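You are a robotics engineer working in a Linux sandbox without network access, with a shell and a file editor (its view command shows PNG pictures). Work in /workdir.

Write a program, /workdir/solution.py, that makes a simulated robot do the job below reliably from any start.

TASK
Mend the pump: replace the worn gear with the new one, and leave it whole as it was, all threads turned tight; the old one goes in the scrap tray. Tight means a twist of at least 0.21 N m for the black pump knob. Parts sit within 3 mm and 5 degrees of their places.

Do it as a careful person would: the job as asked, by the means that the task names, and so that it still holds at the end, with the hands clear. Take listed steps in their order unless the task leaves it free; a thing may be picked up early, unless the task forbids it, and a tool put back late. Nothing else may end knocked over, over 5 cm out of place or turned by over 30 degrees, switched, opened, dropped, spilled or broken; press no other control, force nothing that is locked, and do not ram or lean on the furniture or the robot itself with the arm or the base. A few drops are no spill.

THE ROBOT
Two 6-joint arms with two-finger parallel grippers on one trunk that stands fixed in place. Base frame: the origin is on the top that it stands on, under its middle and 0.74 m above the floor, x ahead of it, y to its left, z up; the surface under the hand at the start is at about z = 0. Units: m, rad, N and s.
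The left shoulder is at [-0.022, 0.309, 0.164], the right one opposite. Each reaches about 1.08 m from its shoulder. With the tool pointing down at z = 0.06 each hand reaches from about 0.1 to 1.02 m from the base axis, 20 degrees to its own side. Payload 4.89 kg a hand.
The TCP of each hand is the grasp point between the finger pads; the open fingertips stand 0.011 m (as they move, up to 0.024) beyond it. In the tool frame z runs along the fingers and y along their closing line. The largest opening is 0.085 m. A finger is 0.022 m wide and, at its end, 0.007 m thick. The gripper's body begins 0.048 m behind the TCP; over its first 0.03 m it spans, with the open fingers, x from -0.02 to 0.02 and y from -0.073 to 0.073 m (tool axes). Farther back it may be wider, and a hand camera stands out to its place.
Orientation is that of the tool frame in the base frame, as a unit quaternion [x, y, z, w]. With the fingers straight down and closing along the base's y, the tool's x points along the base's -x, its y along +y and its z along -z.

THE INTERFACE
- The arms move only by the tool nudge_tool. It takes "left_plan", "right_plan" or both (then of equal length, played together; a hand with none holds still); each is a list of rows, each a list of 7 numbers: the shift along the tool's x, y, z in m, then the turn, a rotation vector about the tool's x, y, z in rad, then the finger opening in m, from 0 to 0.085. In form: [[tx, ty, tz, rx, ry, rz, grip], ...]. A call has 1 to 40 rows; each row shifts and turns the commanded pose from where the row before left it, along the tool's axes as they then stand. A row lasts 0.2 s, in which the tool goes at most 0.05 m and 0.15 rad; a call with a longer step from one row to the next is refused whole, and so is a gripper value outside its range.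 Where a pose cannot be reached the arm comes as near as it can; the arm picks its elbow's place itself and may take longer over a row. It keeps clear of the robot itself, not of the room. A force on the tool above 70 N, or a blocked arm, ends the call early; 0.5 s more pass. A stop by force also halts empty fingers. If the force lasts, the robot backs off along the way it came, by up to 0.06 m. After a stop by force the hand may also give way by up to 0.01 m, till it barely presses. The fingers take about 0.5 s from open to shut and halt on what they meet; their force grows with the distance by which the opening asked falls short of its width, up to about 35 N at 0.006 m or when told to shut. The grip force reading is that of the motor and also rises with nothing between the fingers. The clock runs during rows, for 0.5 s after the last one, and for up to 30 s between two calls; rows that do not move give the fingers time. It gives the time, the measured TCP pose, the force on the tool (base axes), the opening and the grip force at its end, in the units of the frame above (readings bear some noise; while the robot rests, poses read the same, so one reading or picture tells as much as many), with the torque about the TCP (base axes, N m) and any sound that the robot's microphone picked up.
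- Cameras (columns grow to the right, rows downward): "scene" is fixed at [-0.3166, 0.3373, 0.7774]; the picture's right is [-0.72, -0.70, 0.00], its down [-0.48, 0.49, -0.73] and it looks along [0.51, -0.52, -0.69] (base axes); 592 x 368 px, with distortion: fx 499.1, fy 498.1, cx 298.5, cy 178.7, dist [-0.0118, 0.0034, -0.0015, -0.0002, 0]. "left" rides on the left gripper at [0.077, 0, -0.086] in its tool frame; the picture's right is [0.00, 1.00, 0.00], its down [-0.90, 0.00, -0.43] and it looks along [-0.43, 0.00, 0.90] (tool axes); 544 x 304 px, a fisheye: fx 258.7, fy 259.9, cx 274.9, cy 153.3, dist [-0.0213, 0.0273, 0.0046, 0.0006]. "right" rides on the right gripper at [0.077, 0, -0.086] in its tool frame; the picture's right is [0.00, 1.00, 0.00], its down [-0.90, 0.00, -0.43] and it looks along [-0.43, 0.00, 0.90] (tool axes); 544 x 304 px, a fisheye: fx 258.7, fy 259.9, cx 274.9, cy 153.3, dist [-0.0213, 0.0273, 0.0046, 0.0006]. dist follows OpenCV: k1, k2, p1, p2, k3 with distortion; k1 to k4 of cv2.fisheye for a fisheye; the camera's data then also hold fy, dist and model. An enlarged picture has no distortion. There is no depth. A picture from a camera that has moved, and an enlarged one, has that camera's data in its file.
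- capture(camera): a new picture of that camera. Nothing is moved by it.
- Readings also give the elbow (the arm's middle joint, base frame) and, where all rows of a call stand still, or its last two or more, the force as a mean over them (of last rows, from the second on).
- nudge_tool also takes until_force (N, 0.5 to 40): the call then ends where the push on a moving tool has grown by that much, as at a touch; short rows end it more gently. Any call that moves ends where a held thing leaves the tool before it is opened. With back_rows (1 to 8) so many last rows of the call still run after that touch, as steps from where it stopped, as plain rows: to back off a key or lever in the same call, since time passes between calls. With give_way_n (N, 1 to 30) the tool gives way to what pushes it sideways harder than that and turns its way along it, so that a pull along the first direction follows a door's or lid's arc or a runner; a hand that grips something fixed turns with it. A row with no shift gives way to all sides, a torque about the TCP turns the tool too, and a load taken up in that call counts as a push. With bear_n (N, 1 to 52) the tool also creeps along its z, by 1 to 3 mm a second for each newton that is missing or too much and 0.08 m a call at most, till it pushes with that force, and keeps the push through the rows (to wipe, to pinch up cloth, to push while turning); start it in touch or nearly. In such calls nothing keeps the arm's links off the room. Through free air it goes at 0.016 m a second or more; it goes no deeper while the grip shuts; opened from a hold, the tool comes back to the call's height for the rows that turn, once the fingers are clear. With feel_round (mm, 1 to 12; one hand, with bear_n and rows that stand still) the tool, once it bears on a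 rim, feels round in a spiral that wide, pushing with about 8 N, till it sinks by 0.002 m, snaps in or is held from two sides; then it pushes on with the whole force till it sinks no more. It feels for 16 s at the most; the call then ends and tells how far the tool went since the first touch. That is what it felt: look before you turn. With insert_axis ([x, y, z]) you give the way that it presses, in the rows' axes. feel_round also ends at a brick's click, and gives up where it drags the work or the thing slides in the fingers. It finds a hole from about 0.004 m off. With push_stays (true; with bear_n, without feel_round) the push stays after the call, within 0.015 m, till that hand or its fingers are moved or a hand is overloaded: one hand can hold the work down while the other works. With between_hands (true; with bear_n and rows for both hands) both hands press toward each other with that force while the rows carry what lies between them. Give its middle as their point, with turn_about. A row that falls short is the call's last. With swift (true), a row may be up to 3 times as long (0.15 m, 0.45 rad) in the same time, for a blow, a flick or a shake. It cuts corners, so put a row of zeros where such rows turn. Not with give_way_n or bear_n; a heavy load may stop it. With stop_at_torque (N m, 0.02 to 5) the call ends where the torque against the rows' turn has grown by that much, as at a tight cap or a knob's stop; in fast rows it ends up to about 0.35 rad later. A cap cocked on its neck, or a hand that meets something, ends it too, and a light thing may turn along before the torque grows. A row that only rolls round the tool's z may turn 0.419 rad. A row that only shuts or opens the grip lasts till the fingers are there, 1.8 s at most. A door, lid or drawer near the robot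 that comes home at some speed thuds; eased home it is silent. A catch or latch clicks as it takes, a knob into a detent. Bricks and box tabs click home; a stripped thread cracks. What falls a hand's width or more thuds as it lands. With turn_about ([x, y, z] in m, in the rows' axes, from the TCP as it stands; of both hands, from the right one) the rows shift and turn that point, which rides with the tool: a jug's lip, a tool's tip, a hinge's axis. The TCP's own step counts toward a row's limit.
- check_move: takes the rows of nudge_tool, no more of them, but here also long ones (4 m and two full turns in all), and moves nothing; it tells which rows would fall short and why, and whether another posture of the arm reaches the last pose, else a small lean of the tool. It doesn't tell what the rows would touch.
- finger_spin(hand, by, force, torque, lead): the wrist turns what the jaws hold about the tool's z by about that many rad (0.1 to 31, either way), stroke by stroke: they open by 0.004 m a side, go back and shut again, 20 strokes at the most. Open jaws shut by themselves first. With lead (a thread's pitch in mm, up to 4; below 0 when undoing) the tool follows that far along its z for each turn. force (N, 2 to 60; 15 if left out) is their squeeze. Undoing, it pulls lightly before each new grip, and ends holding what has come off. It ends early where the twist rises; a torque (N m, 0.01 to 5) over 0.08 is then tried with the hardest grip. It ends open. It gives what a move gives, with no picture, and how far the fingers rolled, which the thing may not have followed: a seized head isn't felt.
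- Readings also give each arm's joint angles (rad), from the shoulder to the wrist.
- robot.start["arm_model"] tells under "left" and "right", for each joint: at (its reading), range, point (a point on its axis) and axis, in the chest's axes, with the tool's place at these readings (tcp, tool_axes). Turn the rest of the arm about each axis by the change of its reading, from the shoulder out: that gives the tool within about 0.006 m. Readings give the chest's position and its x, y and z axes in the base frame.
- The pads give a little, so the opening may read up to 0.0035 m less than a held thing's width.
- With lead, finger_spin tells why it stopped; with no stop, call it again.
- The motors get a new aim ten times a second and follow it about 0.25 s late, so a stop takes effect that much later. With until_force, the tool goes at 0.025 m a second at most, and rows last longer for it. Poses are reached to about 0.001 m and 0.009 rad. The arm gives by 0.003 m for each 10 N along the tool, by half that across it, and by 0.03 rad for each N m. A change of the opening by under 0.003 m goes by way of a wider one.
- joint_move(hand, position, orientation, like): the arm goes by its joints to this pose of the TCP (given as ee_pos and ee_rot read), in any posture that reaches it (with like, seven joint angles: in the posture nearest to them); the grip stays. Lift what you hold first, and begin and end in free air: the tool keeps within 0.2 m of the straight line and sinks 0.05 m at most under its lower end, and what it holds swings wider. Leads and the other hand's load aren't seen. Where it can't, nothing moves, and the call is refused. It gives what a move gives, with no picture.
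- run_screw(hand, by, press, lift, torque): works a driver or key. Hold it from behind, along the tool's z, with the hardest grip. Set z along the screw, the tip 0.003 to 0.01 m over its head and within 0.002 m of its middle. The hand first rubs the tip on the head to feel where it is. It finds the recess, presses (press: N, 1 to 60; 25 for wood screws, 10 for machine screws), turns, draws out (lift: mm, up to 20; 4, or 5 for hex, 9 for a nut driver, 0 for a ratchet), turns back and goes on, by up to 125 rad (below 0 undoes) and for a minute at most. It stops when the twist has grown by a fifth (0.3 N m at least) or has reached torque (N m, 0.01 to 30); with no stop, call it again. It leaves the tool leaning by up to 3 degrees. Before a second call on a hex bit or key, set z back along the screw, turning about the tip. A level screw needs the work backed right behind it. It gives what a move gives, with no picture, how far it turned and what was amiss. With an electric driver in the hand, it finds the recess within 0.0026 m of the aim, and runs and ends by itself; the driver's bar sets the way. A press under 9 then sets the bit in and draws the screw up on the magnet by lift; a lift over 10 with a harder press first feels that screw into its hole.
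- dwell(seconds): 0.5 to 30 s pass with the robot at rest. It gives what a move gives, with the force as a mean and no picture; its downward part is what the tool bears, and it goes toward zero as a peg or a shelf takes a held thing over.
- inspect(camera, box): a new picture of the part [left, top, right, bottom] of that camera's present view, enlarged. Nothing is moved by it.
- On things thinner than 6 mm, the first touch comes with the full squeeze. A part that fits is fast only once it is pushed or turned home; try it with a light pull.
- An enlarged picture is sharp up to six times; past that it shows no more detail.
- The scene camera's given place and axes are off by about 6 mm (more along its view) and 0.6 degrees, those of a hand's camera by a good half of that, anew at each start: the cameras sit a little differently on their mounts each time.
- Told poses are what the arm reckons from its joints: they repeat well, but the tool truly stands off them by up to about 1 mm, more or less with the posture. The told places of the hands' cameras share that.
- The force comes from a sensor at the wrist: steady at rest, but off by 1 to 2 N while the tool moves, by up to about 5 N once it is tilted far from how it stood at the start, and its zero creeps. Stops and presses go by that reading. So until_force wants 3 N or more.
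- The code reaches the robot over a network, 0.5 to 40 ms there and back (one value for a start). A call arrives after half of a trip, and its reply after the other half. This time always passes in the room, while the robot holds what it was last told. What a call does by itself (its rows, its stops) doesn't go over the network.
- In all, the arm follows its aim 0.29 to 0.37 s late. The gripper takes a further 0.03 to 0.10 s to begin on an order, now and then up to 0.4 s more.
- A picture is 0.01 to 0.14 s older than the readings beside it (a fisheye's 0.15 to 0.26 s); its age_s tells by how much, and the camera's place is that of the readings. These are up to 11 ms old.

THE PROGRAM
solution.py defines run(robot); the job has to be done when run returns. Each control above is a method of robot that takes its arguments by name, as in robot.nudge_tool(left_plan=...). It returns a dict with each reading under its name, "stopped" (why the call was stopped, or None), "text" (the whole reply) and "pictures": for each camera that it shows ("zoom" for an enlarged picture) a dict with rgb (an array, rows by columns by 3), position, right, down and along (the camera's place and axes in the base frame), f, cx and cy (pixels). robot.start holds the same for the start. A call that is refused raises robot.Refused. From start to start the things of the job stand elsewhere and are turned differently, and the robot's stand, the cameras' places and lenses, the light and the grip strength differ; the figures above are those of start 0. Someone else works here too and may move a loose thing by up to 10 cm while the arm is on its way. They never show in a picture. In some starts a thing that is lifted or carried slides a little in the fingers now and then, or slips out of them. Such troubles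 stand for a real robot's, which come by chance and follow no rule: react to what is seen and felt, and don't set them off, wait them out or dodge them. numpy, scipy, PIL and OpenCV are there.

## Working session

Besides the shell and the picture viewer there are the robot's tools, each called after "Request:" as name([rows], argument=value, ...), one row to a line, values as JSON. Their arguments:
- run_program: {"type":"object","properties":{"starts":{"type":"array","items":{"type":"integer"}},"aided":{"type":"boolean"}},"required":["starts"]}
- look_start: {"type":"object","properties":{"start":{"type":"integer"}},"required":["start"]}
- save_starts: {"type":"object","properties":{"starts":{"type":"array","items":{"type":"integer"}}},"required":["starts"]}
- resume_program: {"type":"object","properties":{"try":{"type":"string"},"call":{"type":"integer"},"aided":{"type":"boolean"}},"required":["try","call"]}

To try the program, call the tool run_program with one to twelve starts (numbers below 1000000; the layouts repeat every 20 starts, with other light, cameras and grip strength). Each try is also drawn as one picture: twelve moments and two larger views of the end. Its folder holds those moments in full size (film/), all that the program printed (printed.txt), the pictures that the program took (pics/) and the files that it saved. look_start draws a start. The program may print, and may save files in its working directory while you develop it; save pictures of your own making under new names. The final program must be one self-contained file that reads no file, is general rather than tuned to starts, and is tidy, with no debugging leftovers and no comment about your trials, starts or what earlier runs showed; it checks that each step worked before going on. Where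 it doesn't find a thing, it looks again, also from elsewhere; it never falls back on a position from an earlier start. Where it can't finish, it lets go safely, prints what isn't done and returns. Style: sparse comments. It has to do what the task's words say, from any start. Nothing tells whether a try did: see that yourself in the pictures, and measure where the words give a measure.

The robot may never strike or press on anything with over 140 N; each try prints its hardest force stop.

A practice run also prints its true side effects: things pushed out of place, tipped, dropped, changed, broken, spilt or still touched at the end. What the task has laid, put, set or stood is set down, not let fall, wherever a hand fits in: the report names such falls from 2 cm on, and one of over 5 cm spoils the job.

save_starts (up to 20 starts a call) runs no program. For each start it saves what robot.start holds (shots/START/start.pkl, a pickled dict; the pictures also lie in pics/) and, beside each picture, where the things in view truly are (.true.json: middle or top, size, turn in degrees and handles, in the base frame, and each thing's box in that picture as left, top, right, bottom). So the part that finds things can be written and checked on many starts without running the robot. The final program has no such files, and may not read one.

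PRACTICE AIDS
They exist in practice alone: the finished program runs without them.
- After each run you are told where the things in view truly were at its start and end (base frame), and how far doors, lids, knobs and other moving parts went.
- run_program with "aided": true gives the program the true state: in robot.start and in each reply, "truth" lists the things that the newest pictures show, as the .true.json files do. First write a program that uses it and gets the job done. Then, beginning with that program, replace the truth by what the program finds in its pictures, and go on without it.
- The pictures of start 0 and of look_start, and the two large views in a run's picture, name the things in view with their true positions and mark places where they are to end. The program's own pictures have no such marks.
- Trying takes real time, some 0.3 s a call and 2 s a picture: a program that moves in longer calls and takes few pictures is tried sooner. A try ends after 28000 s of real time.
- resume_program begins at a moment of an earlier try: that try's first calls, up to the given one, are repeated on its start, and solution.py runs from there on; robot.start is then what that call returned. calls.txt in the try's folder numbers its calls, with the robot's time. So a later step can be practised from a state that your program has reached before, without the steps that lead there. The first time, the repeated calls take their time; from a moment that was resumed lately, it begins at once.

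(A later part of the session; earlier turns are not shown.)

```bash
cd /workdir && cat src/d_bench.py
```

```text
HOVER, LEANS = 0.06, (0.3, 0.5, 0.7)
IN_HAND = np.array([0.003, 0.001, 0.004, 0.01, 0.06, 0.03])


def hand_points(opening):
    """Points on the fingers, the palm and the camera."""
    w = opening / 2
    side = [(0.011, w, -0.024), (0.011, w + 0.008, -0.024), (0.011, w + 0.012, 0.0), (0.014, w + 0.025, 0.02),
            (0.02, w + 0.035, 0.035), (0.02, 0.073, 0.048), (0.04, 0.06, 0.09)]
    return np.array([(a * x, b * y, z) for x, y, z in side for a in (-1, 0, 1) for b in (-1, 1)]
                    + [(x, y, 0.07) for x in (-0.105, -0.08, -0.05) for y in (-0.04, 0, 0.04)])


def grip_on(shape, place, yaw, lean=0.0):
    pivot = frame(pos(place) + (shape.grip_z - 0.016 + 0.006 * lean) * UP, yaw)
    return backed(moved(pivot, [0, 0, 0, 0, lean, 0]), 0.016)


class Bench:
    """The two arms among the things on the table: finding, reaching, taking and setting down."""

    def __init__(self, robot):
        self.arms = [Arm(robot, side) for side in ("right", "left")]
        self.main, self.helper = self.arms
        self.table, self.things = None, []

    def room(self, arm, T):
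        """How far the hand and the wrist would be from the leaflet and the walls."""
        if self.table is None:
            return 1.0 if T[2, 3] > 0.3 else 0.0
        wrist = apply(T, 0.242 * UP)
        back = (arm.base - wrist) * [1, 1, 0] / apart(arm.base, wrist)
        links = np.array([wrist + a * back + b * arm.sign * np.cross(UP, back) - 0.06 * UP
                          for a, b in ((0, 0), (0.1, 0), (0.1, -0.13), (0.2, -0.13))])
        return min(self.table.room(apply(T, hand_points(arm.opening))).min(), self.table.room(links).min() - 0.05)

    def clearance(self, arm, T, opening, but=None):
        X = apply(T, hand_points(opening))
        if arm.load:
            X = np.vstack([X, apply(T @ arm.offset, arm.load.shape.foot)])
        return min([self.room(arm, T) - 0.01]
                   + [thing.distance(X).min() for thing in self.things if thing not in (but, arm.load)])

    def route(self, arm, goal, *then):
        """The lowest way up, over and down to the goal that is clear and that the arm can go, or None."""
        wrist = apply((goal, *then)[-1], 0.242 * UP)
        if not arm.may_reach(goal) or min(apart(wrist, other.base) for other in self.arms) < 0.19:
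            return None
        refusals = 0
        for height, detour in ((0.0, 0), (0.115, 0), (0.155, 0), (0.155, 1), (0.36, 0), (0.36, 1)):
            first, last = (at_height(T, max(height, T[2, 3])) for T in (arm.aim, goal))
            via = frame([0.27, -0.1 * arm.sign, max(first[2, 3], last[2, 3])], arm.sign)
            path = [first] + [via] * detour + [last, goal]
            if height == 0 and min(first[2, 3], last[2, 3]) < 0.08 + 0.03 * bool(arm.load):
                continue
            over = list(arm.poses(path[:-1], 0.02, 0.2))[len(list(arm.poses(path[:1], 0.02, 0.2))):]
            if min(self.clearance(arm, T, arm.opening) for T in over) < 0.012:
                continue
            if self.table and min(self.room(arm, T) for T in (goal, *then)) < 0.012:
                return None
            if refusals > detour:
                continue
            if arm.can(path + list(then)):
                return path
            refusals += 1
        return None

    def reach(self, arm, goal, *then):
        """Go to the goal if the arm can, and can go on from there."""
        self.make_way(arm)
        path = self.route(arm, goal, *then)
        if path is None:
            return False
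        arrived = arm.go(*path)
        self.check_hold(arm)
        if not arrived:
            raise Failed(f"the {arm.side} arm was stopped on its way")
        return True

    def travel(self, arm, goal, *then):
        if not self.reach(arm, goal, *then):
            raise Failed(f"the {arm.side} arm has no clear way")

    def make_way(self, arm):
        other = self.helper if arm is self.main else self.main
        rest = frame([0.33, -0.3 * other.sign, 0.6])
        if apart(pos(other.aim), pos(rest)) > 0.02 or other.aim[2, 3] < 0.58:
            other.go(at_height(other.aim, max(0.36, other.aim[2, 3])), frame([0.33, -0.24 * other.sign, 0.42]), rest)

    def overviews(self):
        """Pictures of the whole table, from one lookout after another."""
        for y, lean in ((0.24, 0.28), (0.03, 0.45)):
            for arm in (self.main, self.helper):
                arm.opening = arm.opening if arm.load else 0.085
                if self.reach(arm, moved(frame([0.33, -y * arm.sign, 0.42]), [0, 0, 0, 0, lean, 0])):
                    yield arm.capture()

    def whereabouts(self, part):
        """Where the part may stand: where it was left, then wherever the overviews show its like."""
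        last = part.pose
        yield last
        others = [thing for thing in self.things if thing is not part]
        for view in self.overviews():
            found = [T for T in sightings(view, part.shape)
                     if all(thing.distance(pos(T)) > 0.005 for thing in others)]
            for T in sorted(found, key=lambda T: apart(pos(T), pos(last)))[:2]:
                yield turned_near(T, yaw_of(last), part.shape.period)
        part.pose = last

    def look(self, arm, part, reach=0.02):
        """Find the upright part close to where it is thought to be."""
        shape = part.shape
        view = arm.zoom(apply(part.pose, shape.top * UP), shape.radius + reach)
        score, pose = match(view, shape, pos(part.pose), reach)
        support, pose = refine(view, shape, pose)
        if score < 0.6 or support < 0.5:
            return False
        part.pose = turned_near(pose, yaw_of(part.pose), shape.period)
        return True

    def grips(self, arm, part, leans, but):
        """The (yaw, lean) of the grips that leave room for the hand, the handiest first."""
        shape, now, options = part.shape, yaw_of(arm.aim), []
        outward = np.arctan2(*(pos(part.pose) - arm.base)[1::-1])
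        yaws = outward + np.arange(12) * PI / 6 if shape.round else yaw_of(part.pose) + np.array([0, PI])
        for lean in leans:
            for yaw in yaws:
                gap = self.clearance(arm, grip_on(shape, part.pose, yaw, lean), shape.width + 0.02, but)
                turn = abs(wrap(yaw - (outward if lean else now if shape.round else yaw_of(part.pose))))
                if gap > 0.002:
                    options.append((lean + 0.15 * turn + 60 * max(0, 0.015 - gap), yaw, lean))
        return [option[1:] for option in sorted(options)]

    def hover_over(self, part, ways):
        for arm, leans in ways:
            arm.opening = min(part.shape.width + 0.02, 0.085)
            for yaw, lean in self.grips(arm, part, leans, part):
                grip = grip_on(part.shape, part.pose, yaw, lean)
                if self.reach(arm, backed(grip, HOVER), grip):
                    return arm, yaw, lean
        return None

    def take(self, part, ways):
        """Pick the part off the table in the first of the ways (arm, leans) that serves; returns the arm."""
        for part.pose in self.whereabouts(part):
            for _ in range(3):
                before, plan = part.pose, self.hover_over(part, ways)
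                if plan is None or not self.look(plan[0], part):
                    break
                arm, yaw, lean = plan
                turn = 0.0 if part.shape.round else wrap(yaw_of(part.pose) - yaw_of(before))
                if apart(pos(before), pos(part.pose)) > 0.012 or abs(turn) > 0.15:
                    continue
                if self.grasp(arm, part, grip_on(part.shape, part.pose, yaw + turn, lean)):
                    self.lift(arm, 0.0)
                    return arm
        raise Failed(f"the {part.shape.name} was not found upright and within reach")

    def grasp(self, arm, part, grip):
        """Come down on the part from the hover and shut the fingers."""
        arm.go(backed(grip, 0.04), settle=1)
        if not arm.feel(grip, 7) and arm.go(grip):
            arm.set_grip(0)
            if arm.holds(part.shape):
                arm.load, arm.offset = part, inv(arm.pose) @ part.pose
                arm.offset[1, 3] = 0
                return True
            arm.set_grip(part.shape.width + 0.02)
        arm.go(backed(grip, HOVER))
        return False

    def lift(self, arm, guided, force=12):
        """Lift the load, by feel as long as the pump guides it; False if it sticks."""
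        start = arm.aim
        if guided and arm.feel(shifted(start, guided * UP), force):
            self.check_hold(arm)
            arm.go(start, stride=0.01)
            return False
        arm.go(shifted(start, max(guided + 0.005, 0.03) * UP), stride=0.02)
        self.check_hold(arm)
        return True

    def check_hold(self, arm):
        if arm.load and not arm.holds(arm.load.shape):
            arm.play(arm.still(2))
            if not arm.holds(arm.load.shape):
                part, arm.load = arm.load, None
                part.pose = frame(pos(arm.pose @ arm.offset) * [1, 1, 0], yaw_of(arm.pose @ arm.offset))
                raise Slipped(part)

    def look_at_load(self, arm):
        """Measure how the load sits in the fingers."""
        shape, pose = arm.load.shape, arm.pose @ arm.offset
        view = arm.zoom(apply(pose, (shape.top - 0.004) * UP), shape.radius + 0.012)
        fits = [refine(view, shape, shifted(pose, -sag * UP), IN_HAND, (0.004, 0.002, 0.0007, 0.0004),
                       backed(arm.pose, -0.012)) for sag in (0.0, 0.005, 0.01)]
        support, pose = max(fits, key=lambda fit: fit[0] + 0.1 * (fit is fits[0]))
        if support < 0.55:
            return False
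        arm.offset = inv(arm.pose) @ pose
        return True

    def release(self, arm):
        part, arm.load = arm.load, None
        arm.set_grip(part.shape.width + 0.014)
        arm.go(backed(arm.aim, HOVER), stride=0.02)

    def set_down(self, arm, places, but=None):
        """Stand the load on the first of the places that it can be brought to and where it meets the ground."""
        part, taken = arm.load, []
        for place in places:
            T = place @ inv(arm.offset)
            if any(apart(pos(place), p) < 0.05 for p in taken):
                continue
            if self.clearance(arm, T, part.shape.width + 0.02, but) < 0.01:
                continue
            if not self.reach(arm, shifted(T, 0.045 * UP), T):
                continue
            touched = arm.feel(shifted(T, -0.008 * UP), 4.5)
            self.check_hold(arm)
            if touched and arm.pose[2, 3] < T[2, 3] + 0.012:
                part.pose = place
                self.release(arm)
                return True
            taken.append(pos(place))
            arm.go(shifted(T, 0.045 * UP))
        return False

    def free_places(self, arm, near):
        """Poses for the load on the bare table, within easy reach of the main arm, the best first."""
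        part, held = arm.load, yaw_of(arm.aim @ arm.offset)
        P = np.array([[x, y, 0] for x in np.arange(0.12, 0.6, 0.015) for y in np.arange(-0.6, 0.6, 0.015)])
        spans = np.array([np.linalg.norm((P - one.base)[:, :2], axis=1) for one in (self.main, self.helper, arm)])
        P = P[(spans.min(0) > 0.29) & (spans[[0, 2]].max(0) < 0.72) & (np.linalg.norm(P, axis=1) > 0.2)]
        options = []
        for turn in np.arange(-3, 5) * PI / 4:
            X = P[:, None] + apply(frame(0, held + turn), part.shape.foot)
            margin = np.min([self.table.margin(X), self.table.room(X + 0.1 * UP) - 0.05]
                            + [thing.distance(X) for thing in self.things if thing is not part], (0, 2))
            cost = np.linalg.norm(P - near, axis=1) + 0.02 * abs(turn) + 5 * np.maximum(0.05 - margin, 0)
            options += [(c, tuple(p), turn) for c, p, m in zip(cost, P, margin) if m > 0.015]
        tried = []
        for _, p, turn in sorted(options):
            if len(tried) < 80 and all(turn != t or apart(p, q) > 0.04 for q, t in tried):
                tried.append((p, turn))
                yield frame(p, held + turn)

    def set_aside(self, arm, near):
        part = arm.load
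        self.look_at_load(arm)
        if not self.set_down(arm, self.free_places(arm, near)):
            raise Failed(f"there is no free place for the {part.shape.name}")
        self.look(arm, part)
```

```bash
cd /workdir && cat src/e_job.py; cat dbg.py
```

```text
TIGHT, TIGHT_ENOUGH = 0.42, 0.28


class Job(Bench):
    def __init__(self, robot):
        super().__init__(robot)
        self.todo = [("find the pump, the new gear and the tray", self.survey),
                     ("take off the first knob", lambda: self.remove_knob(self.knobs[0])),
                     ("take off the second knob", lambda: self.remove_knob(self.knobs[1])),
                     ("take off the cover", self.remove_cover),
                     ("put the worn gear in the tray", self.scrap_gear),
                     ("fit the new gear", self.fit_gear),
                     ("fit the cover", self.fit_cover),
                     ("fit and tighten the first knob", lambda: self.fit_knob(self.knobs[0])),
                     ("fit and tighten the second knob", lambda: self.fit_knob(self.knobs[1])),
                     ("check the result", self.check_result)]

    def work(self):
        slips = 0
        while self.todo:
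            try:
                self.todo[0][1]()
                self.todo.pop(0)
            except Slipped as slip:
                slips += 1
                if slips > 8:
                    raise Failed("the parts keep slipping from the fingers")
                self.after_slip(slip.args[0])

    def after_slip(self, part):
        for arm in self.arms:
            if arm.aim[2, 3] < 0.3:
                arm.go(shifted(arm.aim, 0.04 * UP))
                arm.set_grip(0.085)
                arm.capture()

    def withdraw(self):
        for arm in self.arms:
            if arm.load:
                self.set_aside(arm, pos(arm.aim) * [1, 1, 0])
            elif arm.opening == 0:
                arm.set_grip(min(arm.gap + 0.012, 0.085))
            arm.go(at_height(arm.aim, max(arm.aim[2, 3], 0.36)))

    def survey(self):
        for arm in self.arms:
            arm.go(at_height(arm.aim, 0.42), settle=0)
        views = []
        for view in self.overviews():
            views.append(view)
            pumps = pump_sightings(views)[:3] if len(views) > 1 else []
            if not pumps:
                continue
            tray, gear = (self.best_sighting(views, shape) for shape in (TRAY, NEW_GEAR))
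            if tray is None or gear is None:
                continue
            self.tray, self.new_gear = Thing(TRAY, tray), Thing(NEW_GEAR, gear)
            for pose in pumps:
                self.pump = Thing(PUMP, pose)
                self.things = [self.pump, self.tray, self.new_gear]
                self.table = Table(views, self.things)
                if self.measure_pump():
                    return
        raise Failed("the pump, the tray or the new gear was not found")

    @staticmethod
    def best_sighting(views, shape):
        found = [(rank + apart(pos(T), view.eye), T) for view in views
                 for rank, T in enumerate(sightings(view, shape))]
        return min(found, key=lambda f: f[0], default=(0, None))[1]

    def serves_pump(self, arm):
        """Whether the arm can turn its hand through the wrist's whole travel on both knobs."""
        for end in (-1, 1):
            p = apply(self.pump.pose, np.array([end * STUD_OUT, 0, COVER_Z + KNOB.grip_z]))
            low, high = arm.yaw_range(frame(p))
            self.make_way(arm)
            if not self.route(arm, frame(p + HOVER * UP, low), *(frame(p, a) for a in np.linspace(low, high, 3))):
                return False
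        return True

    def measure_pump(self):
        """Look at the knobs from all round, which also tells how the camera sits on the hand."""
        arm = next((arm for arm in self.arms if self.serves_pump(arm)), None)
        if arm is None:
            return False
        self.main, self.helper = arm, next(other for other in self.arms if other is not arm)
        middle, views = pos(self.pump.pose), []
        for yaw, x, y, z in ((0, 0.03, 0, 0.27), (0, 0.05, 0.04, 0.145), (1, 0, 0, 0.15), (2, 0.02, -0.04, 0.145),
                             (-1, 0.02, 0, 0.15)):
            pose = moved(frame(middle + z * UP, arm.sign * yaw * PI / 2), [x, arm.sign * y, 0, 0, 0, 0])
            if len(views) < 4 and self.reach(arm, pose):
                views.append(arm.zoom(middle + STUD_Z * UP, 0.075))
        if len(views) < 3:
            return False
        guess = [moved(self.pump.pose, [end * STUD_OUT, 0, COVER_Z, 0, 0, 0]) for end in (-1, 1)]
        mount, poses, supports = calibrate(views, KNOB, guess)
        a, b = pos(poses[0]), pos(poses[1])
        if np.median(supports) < 0.6 or abs(apart(a, b) - 2 * STUD_OUT) > 0.002:
            return False
        arm.mount = mount
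        self.pump.pose = frame((a + b) / 2 * [1, 1, 0], np.arctan2(*(b - a)[1::-1]))
        yaw = min(yaw_of(self.pump.pose) + np.array([0, PI]),
                  key=lambda yaw: abs(wrap(yaw - np.mean(arm.yaw_range(self.pump.pose)))))
        self.pump.pose = frame(pos(self.pump.pose), yaw)
        self.knobs = [Thing(KNOB, T, T) for T in poses]
        home = shifted(self.pump.pose, HOUSING_Z * UP)
        self.cover, self.worn_gear = Thing(COVER, home, home), None
        self.things += [*self.knobs, self.cover]
        return True

    def knob_grip(self, knob, height, way):
        """The grip on a knob that stands so high on its stud, at the start of a stroke, and the stroke's angle."""
        p = pos(knob.home) + (height + KNOB.grip_z) * UP
        low, high = self.main.yaw_range(frame(p))
        return frame(p, low if way > 0 else high), way * (high - low)

    def regrip_knob(self, knob, height, way):
        """Returns the stroke's angle, and the readings of lift and twist with the fingers free."""
        arm = self.main
        grip, angle = self.knob_grip(knob, height, way)
        arm.opening = KNOB.width + 0.012
        arm.play(arm.still() + arm.roll(arm.yaw_for(grip, 0) - arm.unwound(arm.aim)))
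        arm.go(grip, settle=3)
        lift, twist = arm.force[2], arm.twist
        arm.set_grip(0)
        if not arm.holds(KNOB):
            raise Failed("a knob is not on its stud")
        return angle, lift, twist

    def on_thread(self, lift):
        """A light pull tells whether the thread holds the knob."""
        arm = self.main
        arm.play(arm.rows([backed(arm.aim, 0.002)]) + arm.still(4))
        return arm.force[2] < lift - 2.8

    def remove_knob(self, knob):
        arm = self.main
        if knob.pose is not knob.home:
            return
        arm.opening = KNOB.width + 0.012
        grip = self.knob_grip(knob, 0, 1)[0]
        self.travel(arm, backed(grip, 0.045))
        if arm.feel(grip, 7):
            raise Failed("something is in the way at a knob")
        height = 0.0
        for _ in range(24):
            angle, lift, _ = self.regrip_knob(knob, height, 1)
            rise = min(angle / (2 * PI) * PITCH, THREAD_LENGTH + 0.0005 - height)
            arm.play(arm.roll(angle, rise))
            height += rise
            if self.on_thread(lift):
                continue
            arm.load, arm.offset = knob, frame(-KNOB.grip_z * UP)
            if self.lift(arm, STUD_Z - COVER_Z - height + 0.003, 8):
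                return self.set_aside(arm, pos(self.pump.pose))
            arm.load = None
        raise Failed("a knob does not come off")

    def draw_out(self, part, yaw, depth):
        """Take a loose part straight up out of the pump."""
        arm, grip = self.main, grip_on(part.shape, part.pose, yaw)
        arm.opening = part.shape.width + 0.014
        for force in (12, 25, 35):
            self.travel(arm, backed(grip, HOVER), grip)
            if self.grasp(arm, part, grip):
                if self.lift(arm, depth, force):
                    return
                self.release(arm)
        raise Failed(f"the {part.shape.name} does not come out")

    def remove_cover(self):
        if self.cover.pose is self.cover.home:
            self.draw_out(self.cover, yaw_of(self.pump.pose), STUD_Z - HOUSING_Z + 0.003)
            self.set_aside(self.main, pos(self.pump.pose))

    def gear_in_chamber(self, shape, ends):
        """Look straight down into the chamber for a gear of this colour; returns its pose or None."""
        arm, found = self.main, []
        for turn, back in ((0, 0.07), (-arm.sign * PI / 2, 0.07), (0, 0.05)):
            for end in ends:
                place = moved(self.pump.pose, [end * GEAR_OUT, 0, CHAMBER_Z, 0, 0, 0])
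                if self.reach(arm, moved(moved(place, [0, 0, 0.095, 0, 0, turn]), [back, 0, 0, 0, 0, 0])):
                    gear = Thing(shape, place)
                    if self.look(arm, gear, 0.005) and apart(pos(gear.pose), pos(place)) < 0.002:
                        return gear.pose
        return None

    def scrap_gear(self):
        arm = self.main
        if self.worn_gear is None:
            pose = self.gear_in_chamber(WORN_GEAR, (-1, 1))
            if pose is None:
                raise Failed("the worn gear was not seen in the pump")
            self.worn_gear, self.new_gear.home = Thing(WORN_GEAR, pose, pose), pose
            self.things.append(self.worn_gear)
        gear = self.worn_gear
        if gear.pose is gear.home:
            self.draw_out(gear, yaw_of(self.pump.pose), HOUSING_Z - CHAMBER_Z + 0.003)
            self.look_at_load(arm)
        for _ in range(4):
            if not arm.load:
                self.find_tray()
                arm = self.take(gear, [self.way_to_tray()])
            if self.put_in_tray(arm):
                return
            if arm.load:
                self.set_aside(arm, (pos(self.tray.pose) + pos(self.pump.pose)) / 2)
        raise Failed("the worn gear could not be put in the tray")

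    def tray_floor(self):
        return shifted(self.tray.pose, TRAY_FLOOR * UP)

    def way_to_tray(self):
        for lean in (0.0, *LEANS):
            for arm in sorted(self.arms, key=lambda arm: apart(arm.base, pos(self.tray.pose))):
                self.make_way(arm)
                for yaw, _ in self.grips(arm, Thing(WORN_GEAR, self.tray_floor()), [lean], self.tray)[:6]:
                    grip = grip_on(WORN_GEAR, self.tray_floor(), yaw, lean)
                    if self.route(arm, shifted(grip, 0.045 * UP), grip):
                        return arm, [lean]
        raise Failed("the tray is out of reach")

    def find_tray(self):
        views = []
        for view in self.overviews():
            views.append(view)
            pose = self.best_sighting(views, TRAY)
            if pose is not None and len(views) > 1:
                self.tray.pose = pose
                return
        raise Failed("the tray was not found")

    def redness_round(self, arm, place, radius):
        """The share of red on a small circle round the place."""
        view = arm.capture()
        X = pos(place) + np.c_[disc(radius), np.zeros(48)]
        uv = view.project(X[view.sees(X)])
        return map_coordinates(colours(view)["red"], uv.T[::-1], order=0).sum() / max(len(uv), 1)

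    def put_in_tray(self, arm):
        held, floor = yaw_of(arm.aim @ arm.offset), self.tray_floor()
        places = [frame(pos(floor), held + turn) for turn in sorted(np.arange(-5, 7) * PI / 6, key=abs)]
        return self.set_down(arm, places, self.tray) and self.redness_round(arm, floor, 0.032) > 0.5

    def fetch(self, part):
        """Have the part upright in the main hand, if need be by way of a handier place on the table."""
        for _ in range(4):
            arm = self.take(part, [(self.main, [0.0]), (self.main, LEANS), (self.helper, (0.0, *LEANS))])
            if arm is self.main and self.look_at_load(arm) and tilt_of(arm.offset) < 0.06:
                return
            self.set_aside(arm, pos(self.pump.pose))
        raise Failed(f"the {part.shape.name} could not be gripped square")

    def seat(self, part, place, yaw, depth):
        """Lower the load into its place, depth deep, with the hand near this yaw; True when it is down."""
        arm = self.main

        def target():
            offset = frame(pos(arm.offset), yaw_of(arm.offset))
            if part.shape is KNOB:
                return frame(pos(place) - apply(frame(0, yaw), pos(offset)), yaw)
            return turned_near(place, yaw + yaw_of(offset), part.shape.period if part.shape.round else 2 * PI) @ inv(offset)

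        def down():
            self.check_hold(arm)
            return abs(arm.pose[2, 3] - T[2, 3]) < 0.004

        for _ in range(2):
            self.travel(arm, at_height(target(), 0.155), target())
            self.look_at_load(arm)
            if tilt_of(arm.offset) > 0.06:
                return False
            T = target()
            arm.go(shifted(T, (depth + 0.012) * UP), stride=0.02, settle=1)
            arm.go(shifted(T, (depth + 0.004) * UP))
            touched = arm.feel(shifted(T, -0.005 * UP), 6)
            for _ in range(2):
                if not down() and arm.pose[2, 3] > T[2, 3]:
                    touched = True
                    arm.play(arm.still(3), bear_n=10, feel_round=4)
            if touched and down():
                return True
            arm.feel(at_height(arm.aim, T[2, 3] + depth + 0.004), 30)
            self.check_hold(arm)
        return False

    def fit(self, part, place, yaw, depth):
        for _ in range(3):
            self.fetch(part)
            if self.seat(part, place, yaw, depth):
                return
            self.set_aside(self.main, pos(self.pump.pose))
        raise Failed(f"the {part.shape.name} does not go into its place")

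    def fit_gear(self):
        gear = self.new_gear
        self.fit(gear, gear.home, yaw_of(self.pump.pose), HOUSING_Z - CHAMBER_Z)
        self.release(self.main)
        gear.pose = gear.home
        end = np.sign(apply(inv(self.pump.pose), pos(gear.home))[0])
        if self.gear_in_chamber(NEW_GEAR, [end]) is None:
            raise Failed("the new gear is not seen in its chamber")

    def fit_cover(self):
        self.fit(self.cover, self.cover.home, yaw_of(self.pump.pose), STUD_Z - HOUSING_Z)
        self.release(self.main)
        self.cover.pose = self.cover.home

    def fit_knob(self, knob):
        arm = self.main
        yaw = yaw_of(self.knob_grip(knob, THREAD_LENGTH, -1)[0]) - 0.1
        self.fit(knob, shifted(knob.home, THREAD_LENGTH * UP), yaw, STUD_Z - COVER_Z - THREAD_LENGTH)
        arm.load, knob.pose = None, knob.home
        height, caught, turned = THREAD_LENGTH, False, 0.0
        for stroke in range(14):
            angle, lift, twist = self.regrip_knob(knob, height, -1)
            fall = min(-angle / (2 * PI) * PITCH, height)
            before = arm.unwound(arm.pose)
            push = [] if caught else arm.rows([backed(arm.aim, -0.001)])
            free = arm.play(push + arm.roll(angle, -fall, 0.4 if turned < 4.2 * 2 * PI else 0.15), stop_at_torque=0.15)
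            turned += before - arm.unwound(arm.pose)
            if not free:
                break
            if not caught:
                arm.play(arm.rows([backed(arm.aim, 0.001)]))
                caught = self.on_thread(lift)
            height -= fall * caught
        else:
            raise Failed("a knob does not take its thread")
        best = 0.0
        for _ in range(30):
            if arm.unwound(arm.aim) < arm.yaw_range(arm.aim)[0] + 0.05:
                twist = self.regrip_knob(knob, 0, -1)[2]
            arm.play(arm.roll(-0.05) + arm.still(2))
            best = max(best, arm.twist - twist)
            if best > TIGHT:
                break
        arm.load = knob
        self.release(arm)
        if best < TIGHT_ENOUGH:
            raise Failed("a knob could not be turned tight")

    def check_result(self):
        arm = self.main
        self.travel(arm, frame(pos(self.pump.pose) + 0.16 * UP))
        for knob in self.knobs:
            if not self.look(arm, knob, 0.008) or apart(pos(knob.pose), pos(knob.home)) > 0.002:
                raise Failed("a knob does not sit right")


def run(robot):
    job = Job(robot)
    for step in (job.work, job.withdraw):
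        try:
            step()
        except (Failed, Slipped, robot.Refused) as why:
            print("Stopped:", why)
    print("Not done: " + "; ".join(name for name, _ in job.todo) if job.todo else "The pump is mended.")


import sys, time, traceback
np.set_printoptions(suppress=True, linewidth=200, precision=2)
_log = open('log.txt', 'w'); _n = [0]; _t0 = time.time(); _T = [0]
def L(*a):
    print(*a, file=_log, flush=True)
def who(k=2):
    f = sys._getframe(k); out = []
    while f and len(out) < 3:
        if f.f_code.co_name not in ('<genexpr>', '<lambda>', '<listcomp>', 'work', 'run', 'w', 'travel'): out.append(f.f_code.co_name)
        f = f.f_back
    return '<'.join(out)
def F(T): return '%s y%.1f t%.1f' % ((pos(T) * 1000).round(1), np.degrees(yaw_of(T)), np.degrees(tilt_of(T)))
_read = Arm.read
def read(h, r):
    _read(h, r); _T[0] = r['time']
    std = {'stopped', 'text', 'time', 'truth', 'pictures', 'chest position', 'chest axes', 'arm_model'}
    extra = {k: v for k, v in r.items() if k not in std and not k.startswith(('left_', 'right_', 'stopped')) and 'allow a turn' not in k}
    st = (r['stopped'] or '').replace('the force on the tool changed by as much as was asked', 'TOUCH').replace('the commanded pose now lies on the row', '')[:140]
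    L('#%d t%.0f %s %s | %s u%.2f gap%.1f f%s tw%.2f %s %s' % (_n[0], r['time'], h.side[0], who(3), F(h.pose), h.unwound(h.pose), h.gap * 1000, h.force.round(1), h.twist, st, extra or ''))
Arm.read = read
def wrapf(name, show):
    f = globals()[name]
    def w(*a, **k):
        r = f(*a, **k)
        if 'calibrate' not in who(): L('   ', name, who(), show(r, a))
        return r
    globals()[name] = w
wrapf('match', lambda r, a: '#%d %s %.2f %s' % (_n[0], a[1].name, r[0], F(r[1])))
wrapf('refine', lambda r, a: '#%d %s %.2f %s' % (_n[0], a[1].name, r[0], F(inv(a[0].hand) @ r[1] if len(a) > 3 else r[1])))
wrapf('calibrate', lambda r, a: '%s %s %s' % (r[0] * 1000, [F(T) for T in r[1]], np.round(r[2], 2)))
wrapf('sightings', lambda r, a: '#%d %s %s' % (_n[0], a[1].name, [F(T) for T in r]))
wrapf('pump_sightings', lambda r, a: [F(T) for T in r[:3]])
class Proxy:
    def __init__(s, r): s._r = r
    def __getattr__(s, k):
        f = getattr(s._r, k)
        if k in ('start', 'Refused'): return f
        def w(**a):
            _n[0] += 1
            r = f(**a)
            if k == 'check_move' and 'short' in r['text']: L('    no', who(), r['text'][:110].replace('\n', ' '))
            if r.get('truth') and k in ('capture',): L('    truth', [(t['name'][-9:], t.get('centre', t.get('top')), t.get('yaw'), t.get('tilt')) for t in r['truth']])
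            return r
        return w
_run = run
_slip = Job.after_slip
def after_slip(s, part):
    print('SLIP', part.shape.name, '#%d' % _n[0], F(part.pose)); return _slip(s, part)
Job.after_slip = after_slip
def run(robot):
    try: _run(Proxy(robot))
    except Exception: L(traceback.format_exc()); print(traceback.format_exc()[-600:])
    print('calls', _n[0], 'robot s %.0f' % _T[0], 'real s %.0f' % (time.time() - _t0))
```

```bash
cd /workdir && ls runs | tr '\n' ' '; ls runs/010_start7 runs/010_start7/pics | head -80; cat runs/010_start7/printed.txt; grep -n "" runs/010_start7/log.txt | sed -n 60,140p | cut -c1-230
```

```text
002_start1 003_start1 004_start1 005_start0 005_start1 006_start1 007_start1 008_start1 009_start0 009_start1 009_start12 009_start13 009_start14 009_start15 009_start16 009_start3 009_start5 009_start7 010_start0 010_start1 010_start14 010_start7 011_start2 011_start4 011_start6 011_start8 runs/010_start7:
calls.txt
film
film.png
log.txt
pics
printed.txt
solution.py

runs/010_start7/pics:
000_left.json
000_left.png
000_right.json
000_right.png
000_scene.json
000_scene.png
007_right.json
007_right.png
012_left.json
012_left.png
019_zoom.json
019_zoom.png
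023_zoom.json
023_zoom.png
026_zoom.json
026_zoom.png
030_zoom.json
030_zoom.png
087_zoom.json
087_zoom.png
094_right.json
094_right.png
144_zoom.json
144_zoom.png
152_zoom.json
152_zoom.png
162_zoom.json
162_zoom.png
169_right.json
169_right.png
172_zoom.json
172_zoom.png
181_zoom.json
181_zoom.png
188_right.json
188_right.png
191_zoom.json
191_zoom.png
198_zoom.json
198_zoom.png
201_zoom.json
201_zoom.png
209_zoom.json
209_zoom.png
213_zoom.json
213_zoom.png
216_right.json
216_right.png
252_left.json
252_left.png
262_zoom.json
262_zoom.png
268_zoom.json
268_zoom.png
269_zoom.json
269_zoom.png
275_zoom.json
275_zoom.png
279_zoom.json
279_zoom.png
285_zoom.json
285_zoom.png
288_zoom.json
288_zoom.png
297_zoom.json
297_zoom.png
300_right.json
300_right.png
341_zoom.json
341_zoom.png
SLIP knob #70 [149.5 135.    0. ] y-147.6 t0.0
SLIP cover #134 [205. -83.   0.] y123.6 t0.0
Stopped: the knob was not found upright and within reach
Not done: fit and tighten the first knob; fit and tighten the second knob; check the result
calls 361 robot s 438 real s 947
60:#65 t134 r feel<lift<remove_knob | [279.5 -20.9 120.2] y-147.6 t0.2 u3.71 gap30.8 f[-0.4  0.1 -0.7] tw0.00  
61:#66 t135 r go<lift<remove_knob | [279.4 -21.3 139. ] y-147.6 t0.1 u3.71 gap30.8 f[-0.4 -0.1 -0.5] tw0.02  
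62:    refine look_at_load<set_aside<remove_knob #67 knob 0.31 [ -0.2   0.2 -29.7] y3.9 t1.2
63:    refine look_at_load<set_aside<remove_knob #67 knob 0.39 [ -0.3  -0.  -29.5] y5.2 t0.4
64:    refine look_at_load<set_aside<remove_knob #67 knob 0.16 [  1.5  -0.7 -35.7] y-0.7 t0.3
65:#69 t138 r go<reach<set_down | [149.4 135.   74.1] y-147.6 t0.2 u3.71 gap0.0 f[ 0.   0.3 -0.3] tw0.01  
66:#70 t139 r check_hold<reach<set_down | [149.4 135.   74.2] y-147.6 t0.2 u3.71 gap0.0 f[-0.1  0.   0. ] tw-0.01 stopped in row 2 (right hand): the held thing left the tool; the commanded pose is now the measured one 
67:#71 t140 r go<after_slip<after_slip | [149.7 134.9 114.4] y-147.6 t0.2 u3.71 gap0.0 f[-0.6 -0.  -0.2] tw0.01  
68:#72 t142 r set_grip<after_slip<after_slip | [149.7 134.9 114.3] y-147.6 t0.2 u3.71 gap85.0 f[-0.5  0.2 -0.4] tw0.02  
69:    truth [('new gear', [0.362, 0.041, 0.018], -108.0, 0), ('ump cover', [0.28, 0.03, 0.058], -90.0, 0), ('pump knob', [0.28, 0.081, 0.082], -90.0, 0), ('pump knob', [0.15, 0.2, 0.012], -157.0, 180), ('crap tray', [0.283, 0.167
70:#75 t151 r go<reach<remove_knob | [272.9  84.1 141.2] y-100.0 t0.4 u-1.74 gap44.5 f[-0.4  0.1 -0.4] tw0.00  
71:#76 t153 r go<reach<remove_knob | [278.7  81.6 142.5] y-115.9 t0.4 u-2.02 gap44.5 f[-0.5  0.  -0.2] tw-0.01  
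72:#77 t155 r feel<remove_knob<<module> | [279.5  81.6  98.5] y-115.8 t0.4 u-2.02 gap44.5 f[0.  0.1 0. ] tw0.00  
73:#78 t156 r regrip_knob<remove_knob<<module> | [279.5  81.6  98.7] y-115.8 t0.4 u-2.02 gap44.5 f[-0.1 -0.   0. ] tw0.01  
74:#79 t157 r go<regrip_knob<remove_knob | [279.5  81.6  98.7] y-115.8 t0.4 u-2.02 gap44.5 f[-0.2 -0.2 -0. ] tw0.01  
75:#80 t159 r set_grip<regrip_knob<remove_knob | [279.7  81.6  98.9] y-115.8 t0.1 u-2.02 gap31.6 f[-0.  -0.1  0.4] tw0.01  
76:#81 t163 r remove_knob<<module><_run_code | [280.   81.1  99.7] y-139.7 t0.2 u3.85 gap31.6 f[-0.3  0.6 -3.1] tw-0.01  
77:#82 t164 r on_thread<remove_knob<<module> | [280.   81.1  99.7] y-139.7 t0.2 u3.85 gap31.6 f[ 0.2  0.5 -6.3] tw0.02  
78:#83 t169 r regrip_knob<remove_knob<<module> | [280.1  81.  102. ] y-116.1 t0.3 u-2.03 gap44.5 f[-0.4 -0.1 -0.1] tw0.00  
79:#84 t170 r go<regrip_knob<remove_knob | [280.2  81.5 100.9] y-116.0 t0.3 u-2.02 gap44.5 f[-0.4  0.2 -0.2] tw0.00  
80:#85 t172 r set_grip<regrip_knob<remove_knob | [279.9  81.7 100.6] y-116.0 t0.3 u-2.02 gap31.6 f[-1.4  1.3  0.1] tw0.01  
81:#86 t176 r remove_knob<<module><_run_code | [279.9  81.4 101.5] y-139.8 t0.1 u3.84 gap31.6 f[-0.6 -0.3 -0.2] tw-0.02  
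82:#87 t177 r on_thread<remove_knob<<module> | [279.9  81.4 101.5] y-139.8 t0.1 u3.84 gap31.6 f[ 0.1  0.5 -6.1] tw0.02  
83:#88 t182 r regrip_knob<remove_knob<<module> | [280.2  81.2 103.8] y-116.1 t0.2 u-2.03 gap44.5 f[-0.2 -0.1 -0.4] tw0.01  
84:#89 t183 r go<regrip_knob<remove_knob | [279.9  81.3 101.6] y-115.8 t0.2 u-2.02 gap44.5 f[-0.3 -0.   0. ] tw0.00  
85:#90 t184 r set_grip<regrip_knob<remove_knob | [279.8  81.4 101.9] y-115.8 t0.2 u-2.02 gap31.2 f[-0.8  0.1  0.6] tw0.01  
86:#91 t188 r remove_knob<<module><_run_code | [280.1  81.2 102.9] y-139.7 t0.3 u3.85 gap31.2 f[-0.1 -0.2 -0.2] tw-0.01  
87:#92 t189 r on_thread<remove_knob<<module> | [280.1  81.2 102.9] y-139.8 t0.1 u3.84 gap31.2 f[ 0.5 -0.  -6.1] tw0.04  
88:#93 t194 r regrip_knob<remove_knob<<module> | [280.   81.6 104.9] y-116.0 t0.2 u-2.02 gap44.1 f[-0.6  0.1 -0.6] tw0.03  
89:#94 t195 r go<regrip_knob<remove_knob | [279.8  81.6 102.9] y-115.8 t0.2 u-2.02 gap44.1 f[-0.4 -0.  -0.3] tw0.02  
90:#95 t196 r set_grip<regrip_knob<remove_knob | [279.8  81.6 103.2] y-115.8 t0.1 u-2.02 gap30.4 f[-0.6 -0.1  0.2] tw0.01  
91:#96 t200 r remove_knob<<module><_run_code | [279.9  81.3 104.1] y-139.7 t0.2 u3.85 gap30.4 f[-0.5  0.   0.1] tw-0.03  
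92:#97 t201 r on_thread<remove_knob<<module> | [279.9  81.3 104.1] y-139.7 t0.2 u3.85 gap30.4 f[ 0.2  0.6 -6.1] tw0.02  
93:#98 t206 r regrip_knob<remove_knob<<module> | [279.7  81.7 106.2] y-115.9 t0.3 u-2.02 gap44.9 f[-0.2 -0.1 -0.1] tw0.02  
94:#99 t207 r go<regrip_knob<remove_knob | [279.8  81.6 103.3] y-115.7 t0.3 u-2.02 gap44.9 f[-0.4 -0.2 -0. ] tw0.03  
95:#100 t209 r set_grip<regrip_knob<remove_knob | [279.8  81.6 103.6] y-115.7 t0.3 u-2.02 gap31.2 f[-0.3 -0.2  0.6] tw0.04  
96:#101 t212 r remove_knob<<module><_run_code | [280.   81.6 104.4] y-139.3 t0.3 u3.85 gap31.2 f[ 2.6 -0.8 -0.4] tw-0.02  
97:#102 t214 r on_thread<remove_knob<<module> | [280.   81.6 104.4] y-139.5 t0.3 u3.85 gap31.2 f[ 0.4  0.2 -6.1] tw0.04  
98:#103 t218 r regrip_knob<remove_knob<<module> | [279.5  81.5 106.8] y-116.0 t0.1 u-2.02 gap44.1 f[-0.5 -0.1 -0.4] tw0.02  
99:#104 t220 r go<regrip_knob<remove_knob | [279.6  81.6 104.9] y-115.8 t0.2 u-2.02 gap44.1 f[-0.1 -0.  -0.2] tw0.01  
100:#105 t222 r set_grip<regrip_knob<remove_knob | [279.5  80.7 105. ] y-115.8 t0.2 u-2.02 gap31.6 f[-0.1 -0.2 -0. ] tw0.01  
101:#106 t225 r remove_knob<<module><_run_code | [279.5  81.1 105.9] y-139.5 t0.3 u3.85 gap31.6 f[-0.3  0.4  0. ] tw-0.02  
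102:#107 t227 r on_thread<remove_knob<<module> | [279.5  81.1 105.9] y-139.5 t0.3 u3.85 gap31.6 f[ 0.3  0.9 -6.1] tw0.03  
103:#108 t231 r regrip_knob<remove_knob<<module> | [279.7  81.1 108.1] y-115.9 t0.1 u-2.02 gap44.5 f[ 0.   0.  -0.4] tw0.02  
104:#109 t233 r go<regrip_knob<remove_knob | [279.6  81.1 105.2] y-115.7 t0.1 u-2.02 gap44.5 f[ 0.  -0.2  0. ] tw0.03  
105:#110 t234 r set_grip<regrip_knob<remove_knob | [279.6  81.2 105.4] y-115.7 t0.1 u-2.02 gap31.6 f[-0.2 -0.2  0.2] tw0.03  
106:#111 t238 r remove_knob<<module><_run_code | [279.5  81.  106.9] y-139.7 t0.3 u3.85 gap31.6 f[-0.4  0.  -0.4] tw0.00  
107:#112 t239 r on_thread<remove_knob<<module> | [279.5  81.2 109. ] y-139.8 t0.3 u3.84 gap31.6 f[ 0.  -0.1 -0.5] tw0.00  
108:#113 t241 r feel<lift<remove_knob | [279.5  80.9 119.9] y-139.8 t0.3 u3.84 gap31.6 f[-0.2 -0.3 -0.8] tw0.00  
109:#114 t242 r go<lift<remove_knob | [279.6  81.  138.6] y-139.8 t0.3 u3.84 gap31.6 f[-0.2  0.1 -0.6] tw0.02  
110:    refine look_at_load<set_aside<remove_knob #115 knob 1.00 [  0.4  -0.2 -29.8] y2.5 t0.3
111:    refine look_at_load<set_aside<remove_knob #115 knob 1.00 [  0.5  -0.2 -29.9] y2.5 t0.5
112:    refine look_at_load<set_aside<remove_knob #115 knob 0.12 [  1.7  -0.4 -39. ] y0.0 t0.6
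113:#117 t251 r go<reach<set_down | [323.6 -93.2 155.2] y-91.5 t0.4 u-1.60 gap30.8 f[ 0.1  0.5 -0.3] tw0.02  
114:#118 t254 r go<reach<set_down | [ 330.8 -119.7   74.2] y-139.5 t0.5 u-2.43 gap30.8 f[ 0.4  0.2 -0.4] tw0.01  
115:#119 t256 r feel<set_down<set_aside | [ 331.2 -119.4   29.6] y-139.5 t0.5 u-2.43 gap30.4 f[0.4 0.4 0.8] tw0.02 stopped in row 11 (right hand): TOUCH; 's line, as far along as the tool got 
116:#120 t258 r set_grip<release<set_down | [ 331.2 -119.4   29.6] y-139.5 t0.5 u-2.43 gap45.6 f[0.2 0.2 0.3] tw0.01  
117:#121 t259 r go<release<set_down | [ 330.7 -119.7   90.1] y-139.5 t0.5 u-2.43 gap45.6 f[-0.3 -0.3 -0.3] tw0.02  
118:    match look<set_aside<remove_knob #122 knob 0.88 [ 331.8 -118.7    0. ] y55.0 t0.0
119:    refine look<set_aside<remove_knob #122 knob 0.88 [ 331.5 -118.9   -0. ] y56.4 t0.0
120:#124 t267 r go<reach<draw_out | [279.2  30.7 130.8] y89.8 t0.1 u1.57 gap71.0 f[0.2 0.2 0. ] tw0.01  
121:#125 t268 r go<grasp<draw_out | [278.9  30.  110.3] y89.8 t0.1 u1.57 gap71.0 f[0.2 0.3 0.2] tw0.03  
122:#126 t270 r feel<grasp<draw_out | [279.2  30.7  69.6] y89.8 t0.2 u1.57 gap71.0 f[0. 0. 0.] tw0.01  
123:#127 t271 r go<grasp<draw_out | [279.3  30.8  69.8] y89.8 t0.1 u1.57 gap71.0 f[-0.1  0.1  0.1] tw0.01  
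124:#128 t273 r set_grip<grasp<draw_out | [279.1  30.8  69.9] y89.8 t0.1 u1.57 gap56.2 f[-0.3 -0.1  0.8] tw0.00  
125:#129 t276 r feel<lift<draw_out | [279.3  30.4 111.2] y89.8 t0.2 u1.57 gap56.2 f[ 0.  -0.1 -2.5] tw0.00  
126:#130 t277 r go<lift<draw_out | [279.4  30.3 116.9] y89.8 t0.2 u1.57 gap56.2 f[-0.2  0.  -2.8] tw0.00  
127:    refine look_at_load<set_aside<remove_cover #131 cover 0.65 [ -0.9  -0.1 -23.5] y0.1 t0.4
128:    refine look_at_load<set_aside<remove_cover #131 cover 0.65 [ -0.9  -0.1 -23.5] y0.1 t0.3
129:    refine look_at_load<set_aside<remove_cover #131 cover 0.64 [ -0.9  -0.1 -23.6] y0.1 t0.3
130:#133 t279 r go<reach<set_down | [203.  -83.3 154.5] y123.9 t0.1 u2.16 gap0.0 f[-0.2  0.4 -0.1] tw0.01 stopped in row 8 (right hand): the held thing left the tool; the commanded pose is now the measured one 
131:#134 t280 r check_hold<reach<set_down | [204.4 -82.4 154.6] y123.5 t0.2 u2.16 gap0.0 f[-0.4 -0.2 -0.1] tw0.00  
132:#135 t282 r go<after_slip<after_slip | [203.9 -82.9 194.7] y123.5 t0.2 u2.16 gap0.0 f[-0.5 -0.2 -0.3] tw0.00  
133:#136 t283 r set_grip<after_slip<after_slip | [203.9 -82.9 194.6] y123.5 t0.2 u2.16 gap84.6 f[-0.2  0.  -0.4] tw0.01  
134:    truth [('rive gear', [0.28, 0.046, 0.048], -90.0, 0), ('new gear', [0.362, 0.041, 0.018], -108.0, 0), ('ump cover', [0.102, 0.035, 0.012], -81.0, 0), ('pump knob', [0.332, -0.119, 0.012], 116.0, 0), ('pump knob', [0.15, 0.
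135:#139 t285 r go<reach<gear_in_chamber | [280.2  84.4 126.1] y89.8 t0.3 u1.57 gap84.6 f[ 0.2  0.2 -0.1] tw0.01  
136:    match look<gear_in_chamber<scrap_gear #140 worn gear 0.90 [278.9  14.   30. ] y0.0 t0.0
137:    refine look<gear_in_chamber<scrap_gear #140 worn gear 0.88 [279.2  13.9  30. ] y-0.1 t0.0
138:#142 t287 r go<reach<draw_out | [280.   13.8 131.8] y89.8 t0.3 u1.57 gap26.9 f[-0.   0.2 -0.1] tw0.02  
139:#143 t288 r go<grasp<draw_out | [279.4  14.3 112.1] y89.8 t0.3 u1.57 gap26.9 f[-0.4  0.2  0.2] tw0.03  
140:#144 t291 r feel<grasp<draw_out | [279.3  14.1  72.4] y89.8 t0.3 u1.57 gap26.9 f[-0.5  0.1  0. ] tw0.02  
```

```bash
cd /workdir && grep -n -B3 -A6 "left the tool\|gap0.0" runs/010_start1/log.txt | cut -c1-260 | head -80; sed -n 55,66p runs/010_start7/log.txt | cut -c1-200;  sed -n 60,72p runs/010_start7/calls.txt | cut -c1-400
```

```text
123-#126 t266 r feel<grasp<draw_out | [230.  -19.8  69.7] y90.0 t0.3 u1.57 gap70.4 f[1.5 0.8 0.7] tw0.02  
124-#127 t267 r go<grasp<draw_out | [230.1 -19.8  69.8] y90.0 t0.3 u1.57 gap70.4 f[1.2 0.6 0.1] tw0.02  
125-#128 t269 r set_grip<grasp<draw_out | [229.8 -20.2  69.8] y89.7 t0.1 u1.57 gap56.0 f[0.6 0.2 1.2] tw0.00  
126:#129 t271 r feel<lift<draw_out | [229.3 -20.2 111.8] y89.7 t0.3 u1.57 gap0.0 f[ 0.8  0.8 -0.6] tw0.00 stopped in row 9 (right hand): the held thing left the tool; the commanded pose is now the measured one 
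127:#130 t272 r check_hold<lift<draw_out | [229.3 -20.2 111.8] y89.7 t0.3 u1.57 gap0.0 f[ 0.8  0.8 -0.6] tw0.01  
128:#131 t274 r go<after_slip<after_slip | [229.3 -20.6 151.4] y89.7 t0.3 u1.57 gap0.0 f[0.4 0.7 0. ] tw0.01  
129-#132 t275 r set_grip<after_slip<after_slip | [229.3 -20.6 151.3] y89.7 t0.3 u1.57 gap85.1 f[ 0.4  0.9 -0.4] tw0.02  
130-    truth [('new gear', [0.224, -0.227, 0.018], -68.0, 0), ('ump cover', [0.229, -0.02, 0.058], -90.0, 0), ('pump knob', [0.225, 0.121, 0.012], 149.0, 0), ('pump knob', [0.315, 0.121, 0.012], 104.0, 0), ('crap tray', [0.23, 0.25, 0.004], -87.0, None), ('le
131-#135 t277 r go<reach<gear_in_chamber | [229.8  33.3 125. ] y89.7 t0.3 u1.57 gap85.1 f[0.9 0.4 0.2] tw0.04  
132-    match look<gear_in_chamber<scrap_gear #136 worn gear 0.19 [225.1 -41.8  30. ] y18.0 t0.0
133-    refine look<gear_in_chamber<scrap_gear #136 worn gear 0.00 [225.1 -41.8  30. ] y18.0 t0.0
134-#138 t279 r go<reach<gear_in_chamber | [230.1  65.7 125. ] y89.7 t0.3 u1.57 gap85.1 f[ 0.5  0.9 -0.4] tw0.02  
#60 t125 r regrip_knob<remove_knob<<module> | [279.1 -20.8 108.1] y-123.8 t0.2 u-2.16 gap44.5 f[ 0.  -0.1 -0.2] tw0.00  
#61 t126 r go<regrip_knob<remove_knob | [279.2 -21.  105.1] y-123.7 t0.2 u-2.16 gap44.5 f[-0.1  0.1  0. ] tw0.02  
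#62 t127 r set_grip<regrip_knob<remove_knob | [279.6 -21.2 105.3] y-123.8 t0.1 u-2.16 gap30.8 f[ 0.8 -0.6  0.4] tw-0.02  
#63 t131 r remove_knob<<module><_run_code | [279.5 -20.8 107. ] y-147.5 t0.1 u3.71 gap30.8 f[-0.2 -0.3 -0.2] tw0.02  
#64 t132 r on_thread<remove_knob<<module> | [279.6 -21.  108.7] y-147.6 t0.1 u3.71 gap30.8 f[-0.3  0.1 -0.5] tw-0.01  
#65 t134 r feel<lift<remove_knob | [279.5 -20.9 120.2] y-147.6 t0.2 u3.71 gap30.8 f[-0.4  0.1 -0.7] tw0.00  
#66 t135 r go<lift<remove_knob | [279.4 -21.3 139. ] y-147.6 t0.1 u3.71 gap30.8 f[-0.4 -0.1 -0.5] tw0.02  
    refine look_at_load<set_aside<remove_knob #67 knob 0.31 [ -0.2   0.2 -29.7] y3.9 t1.2
    refine look_at_load<set_aside<remove_knob #67 knob 0.39 [ -0.3  -0.  -29.5] y5.2 t0.4
    refine look_at_load<set_aside<remove_knob #67 knob 0.16 [  1.5  -0.7 -35.7] y-0.7 t0.3
#69 t138 r go<reach<set_down | [149.4 135.   74.1] y-147.6 t0.2 u3.71 gap0.0 f[ 0.   0.3 -0.3] tw0.01  
#70 t139 r check_hold<reach<set_down | [149.4 135.   74.2] y-147.6 t0.2 u3.71 gap0.0 f[-0.1  0.   0. ] tw-0.01 stopped in row 2 (right hand): the held thing left the tool; the commanded pose is now th
60 124.8 s nudge_tool
61 126.2 s nudge_tool
62 127.2 s nudge_tool
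63 130.8 s nudge_tool
64 132.4 s nudge_tool
65 133.7 s nudge_tool
66 134.9 s nudge_tool
67 134.9 s inspect
68 135.2 s check_move
69 138.3 s nudge_tool
70 139.0 s nudge_tool
71 140.5 s nudge_tool
72 141.9 s nudge_tool
```

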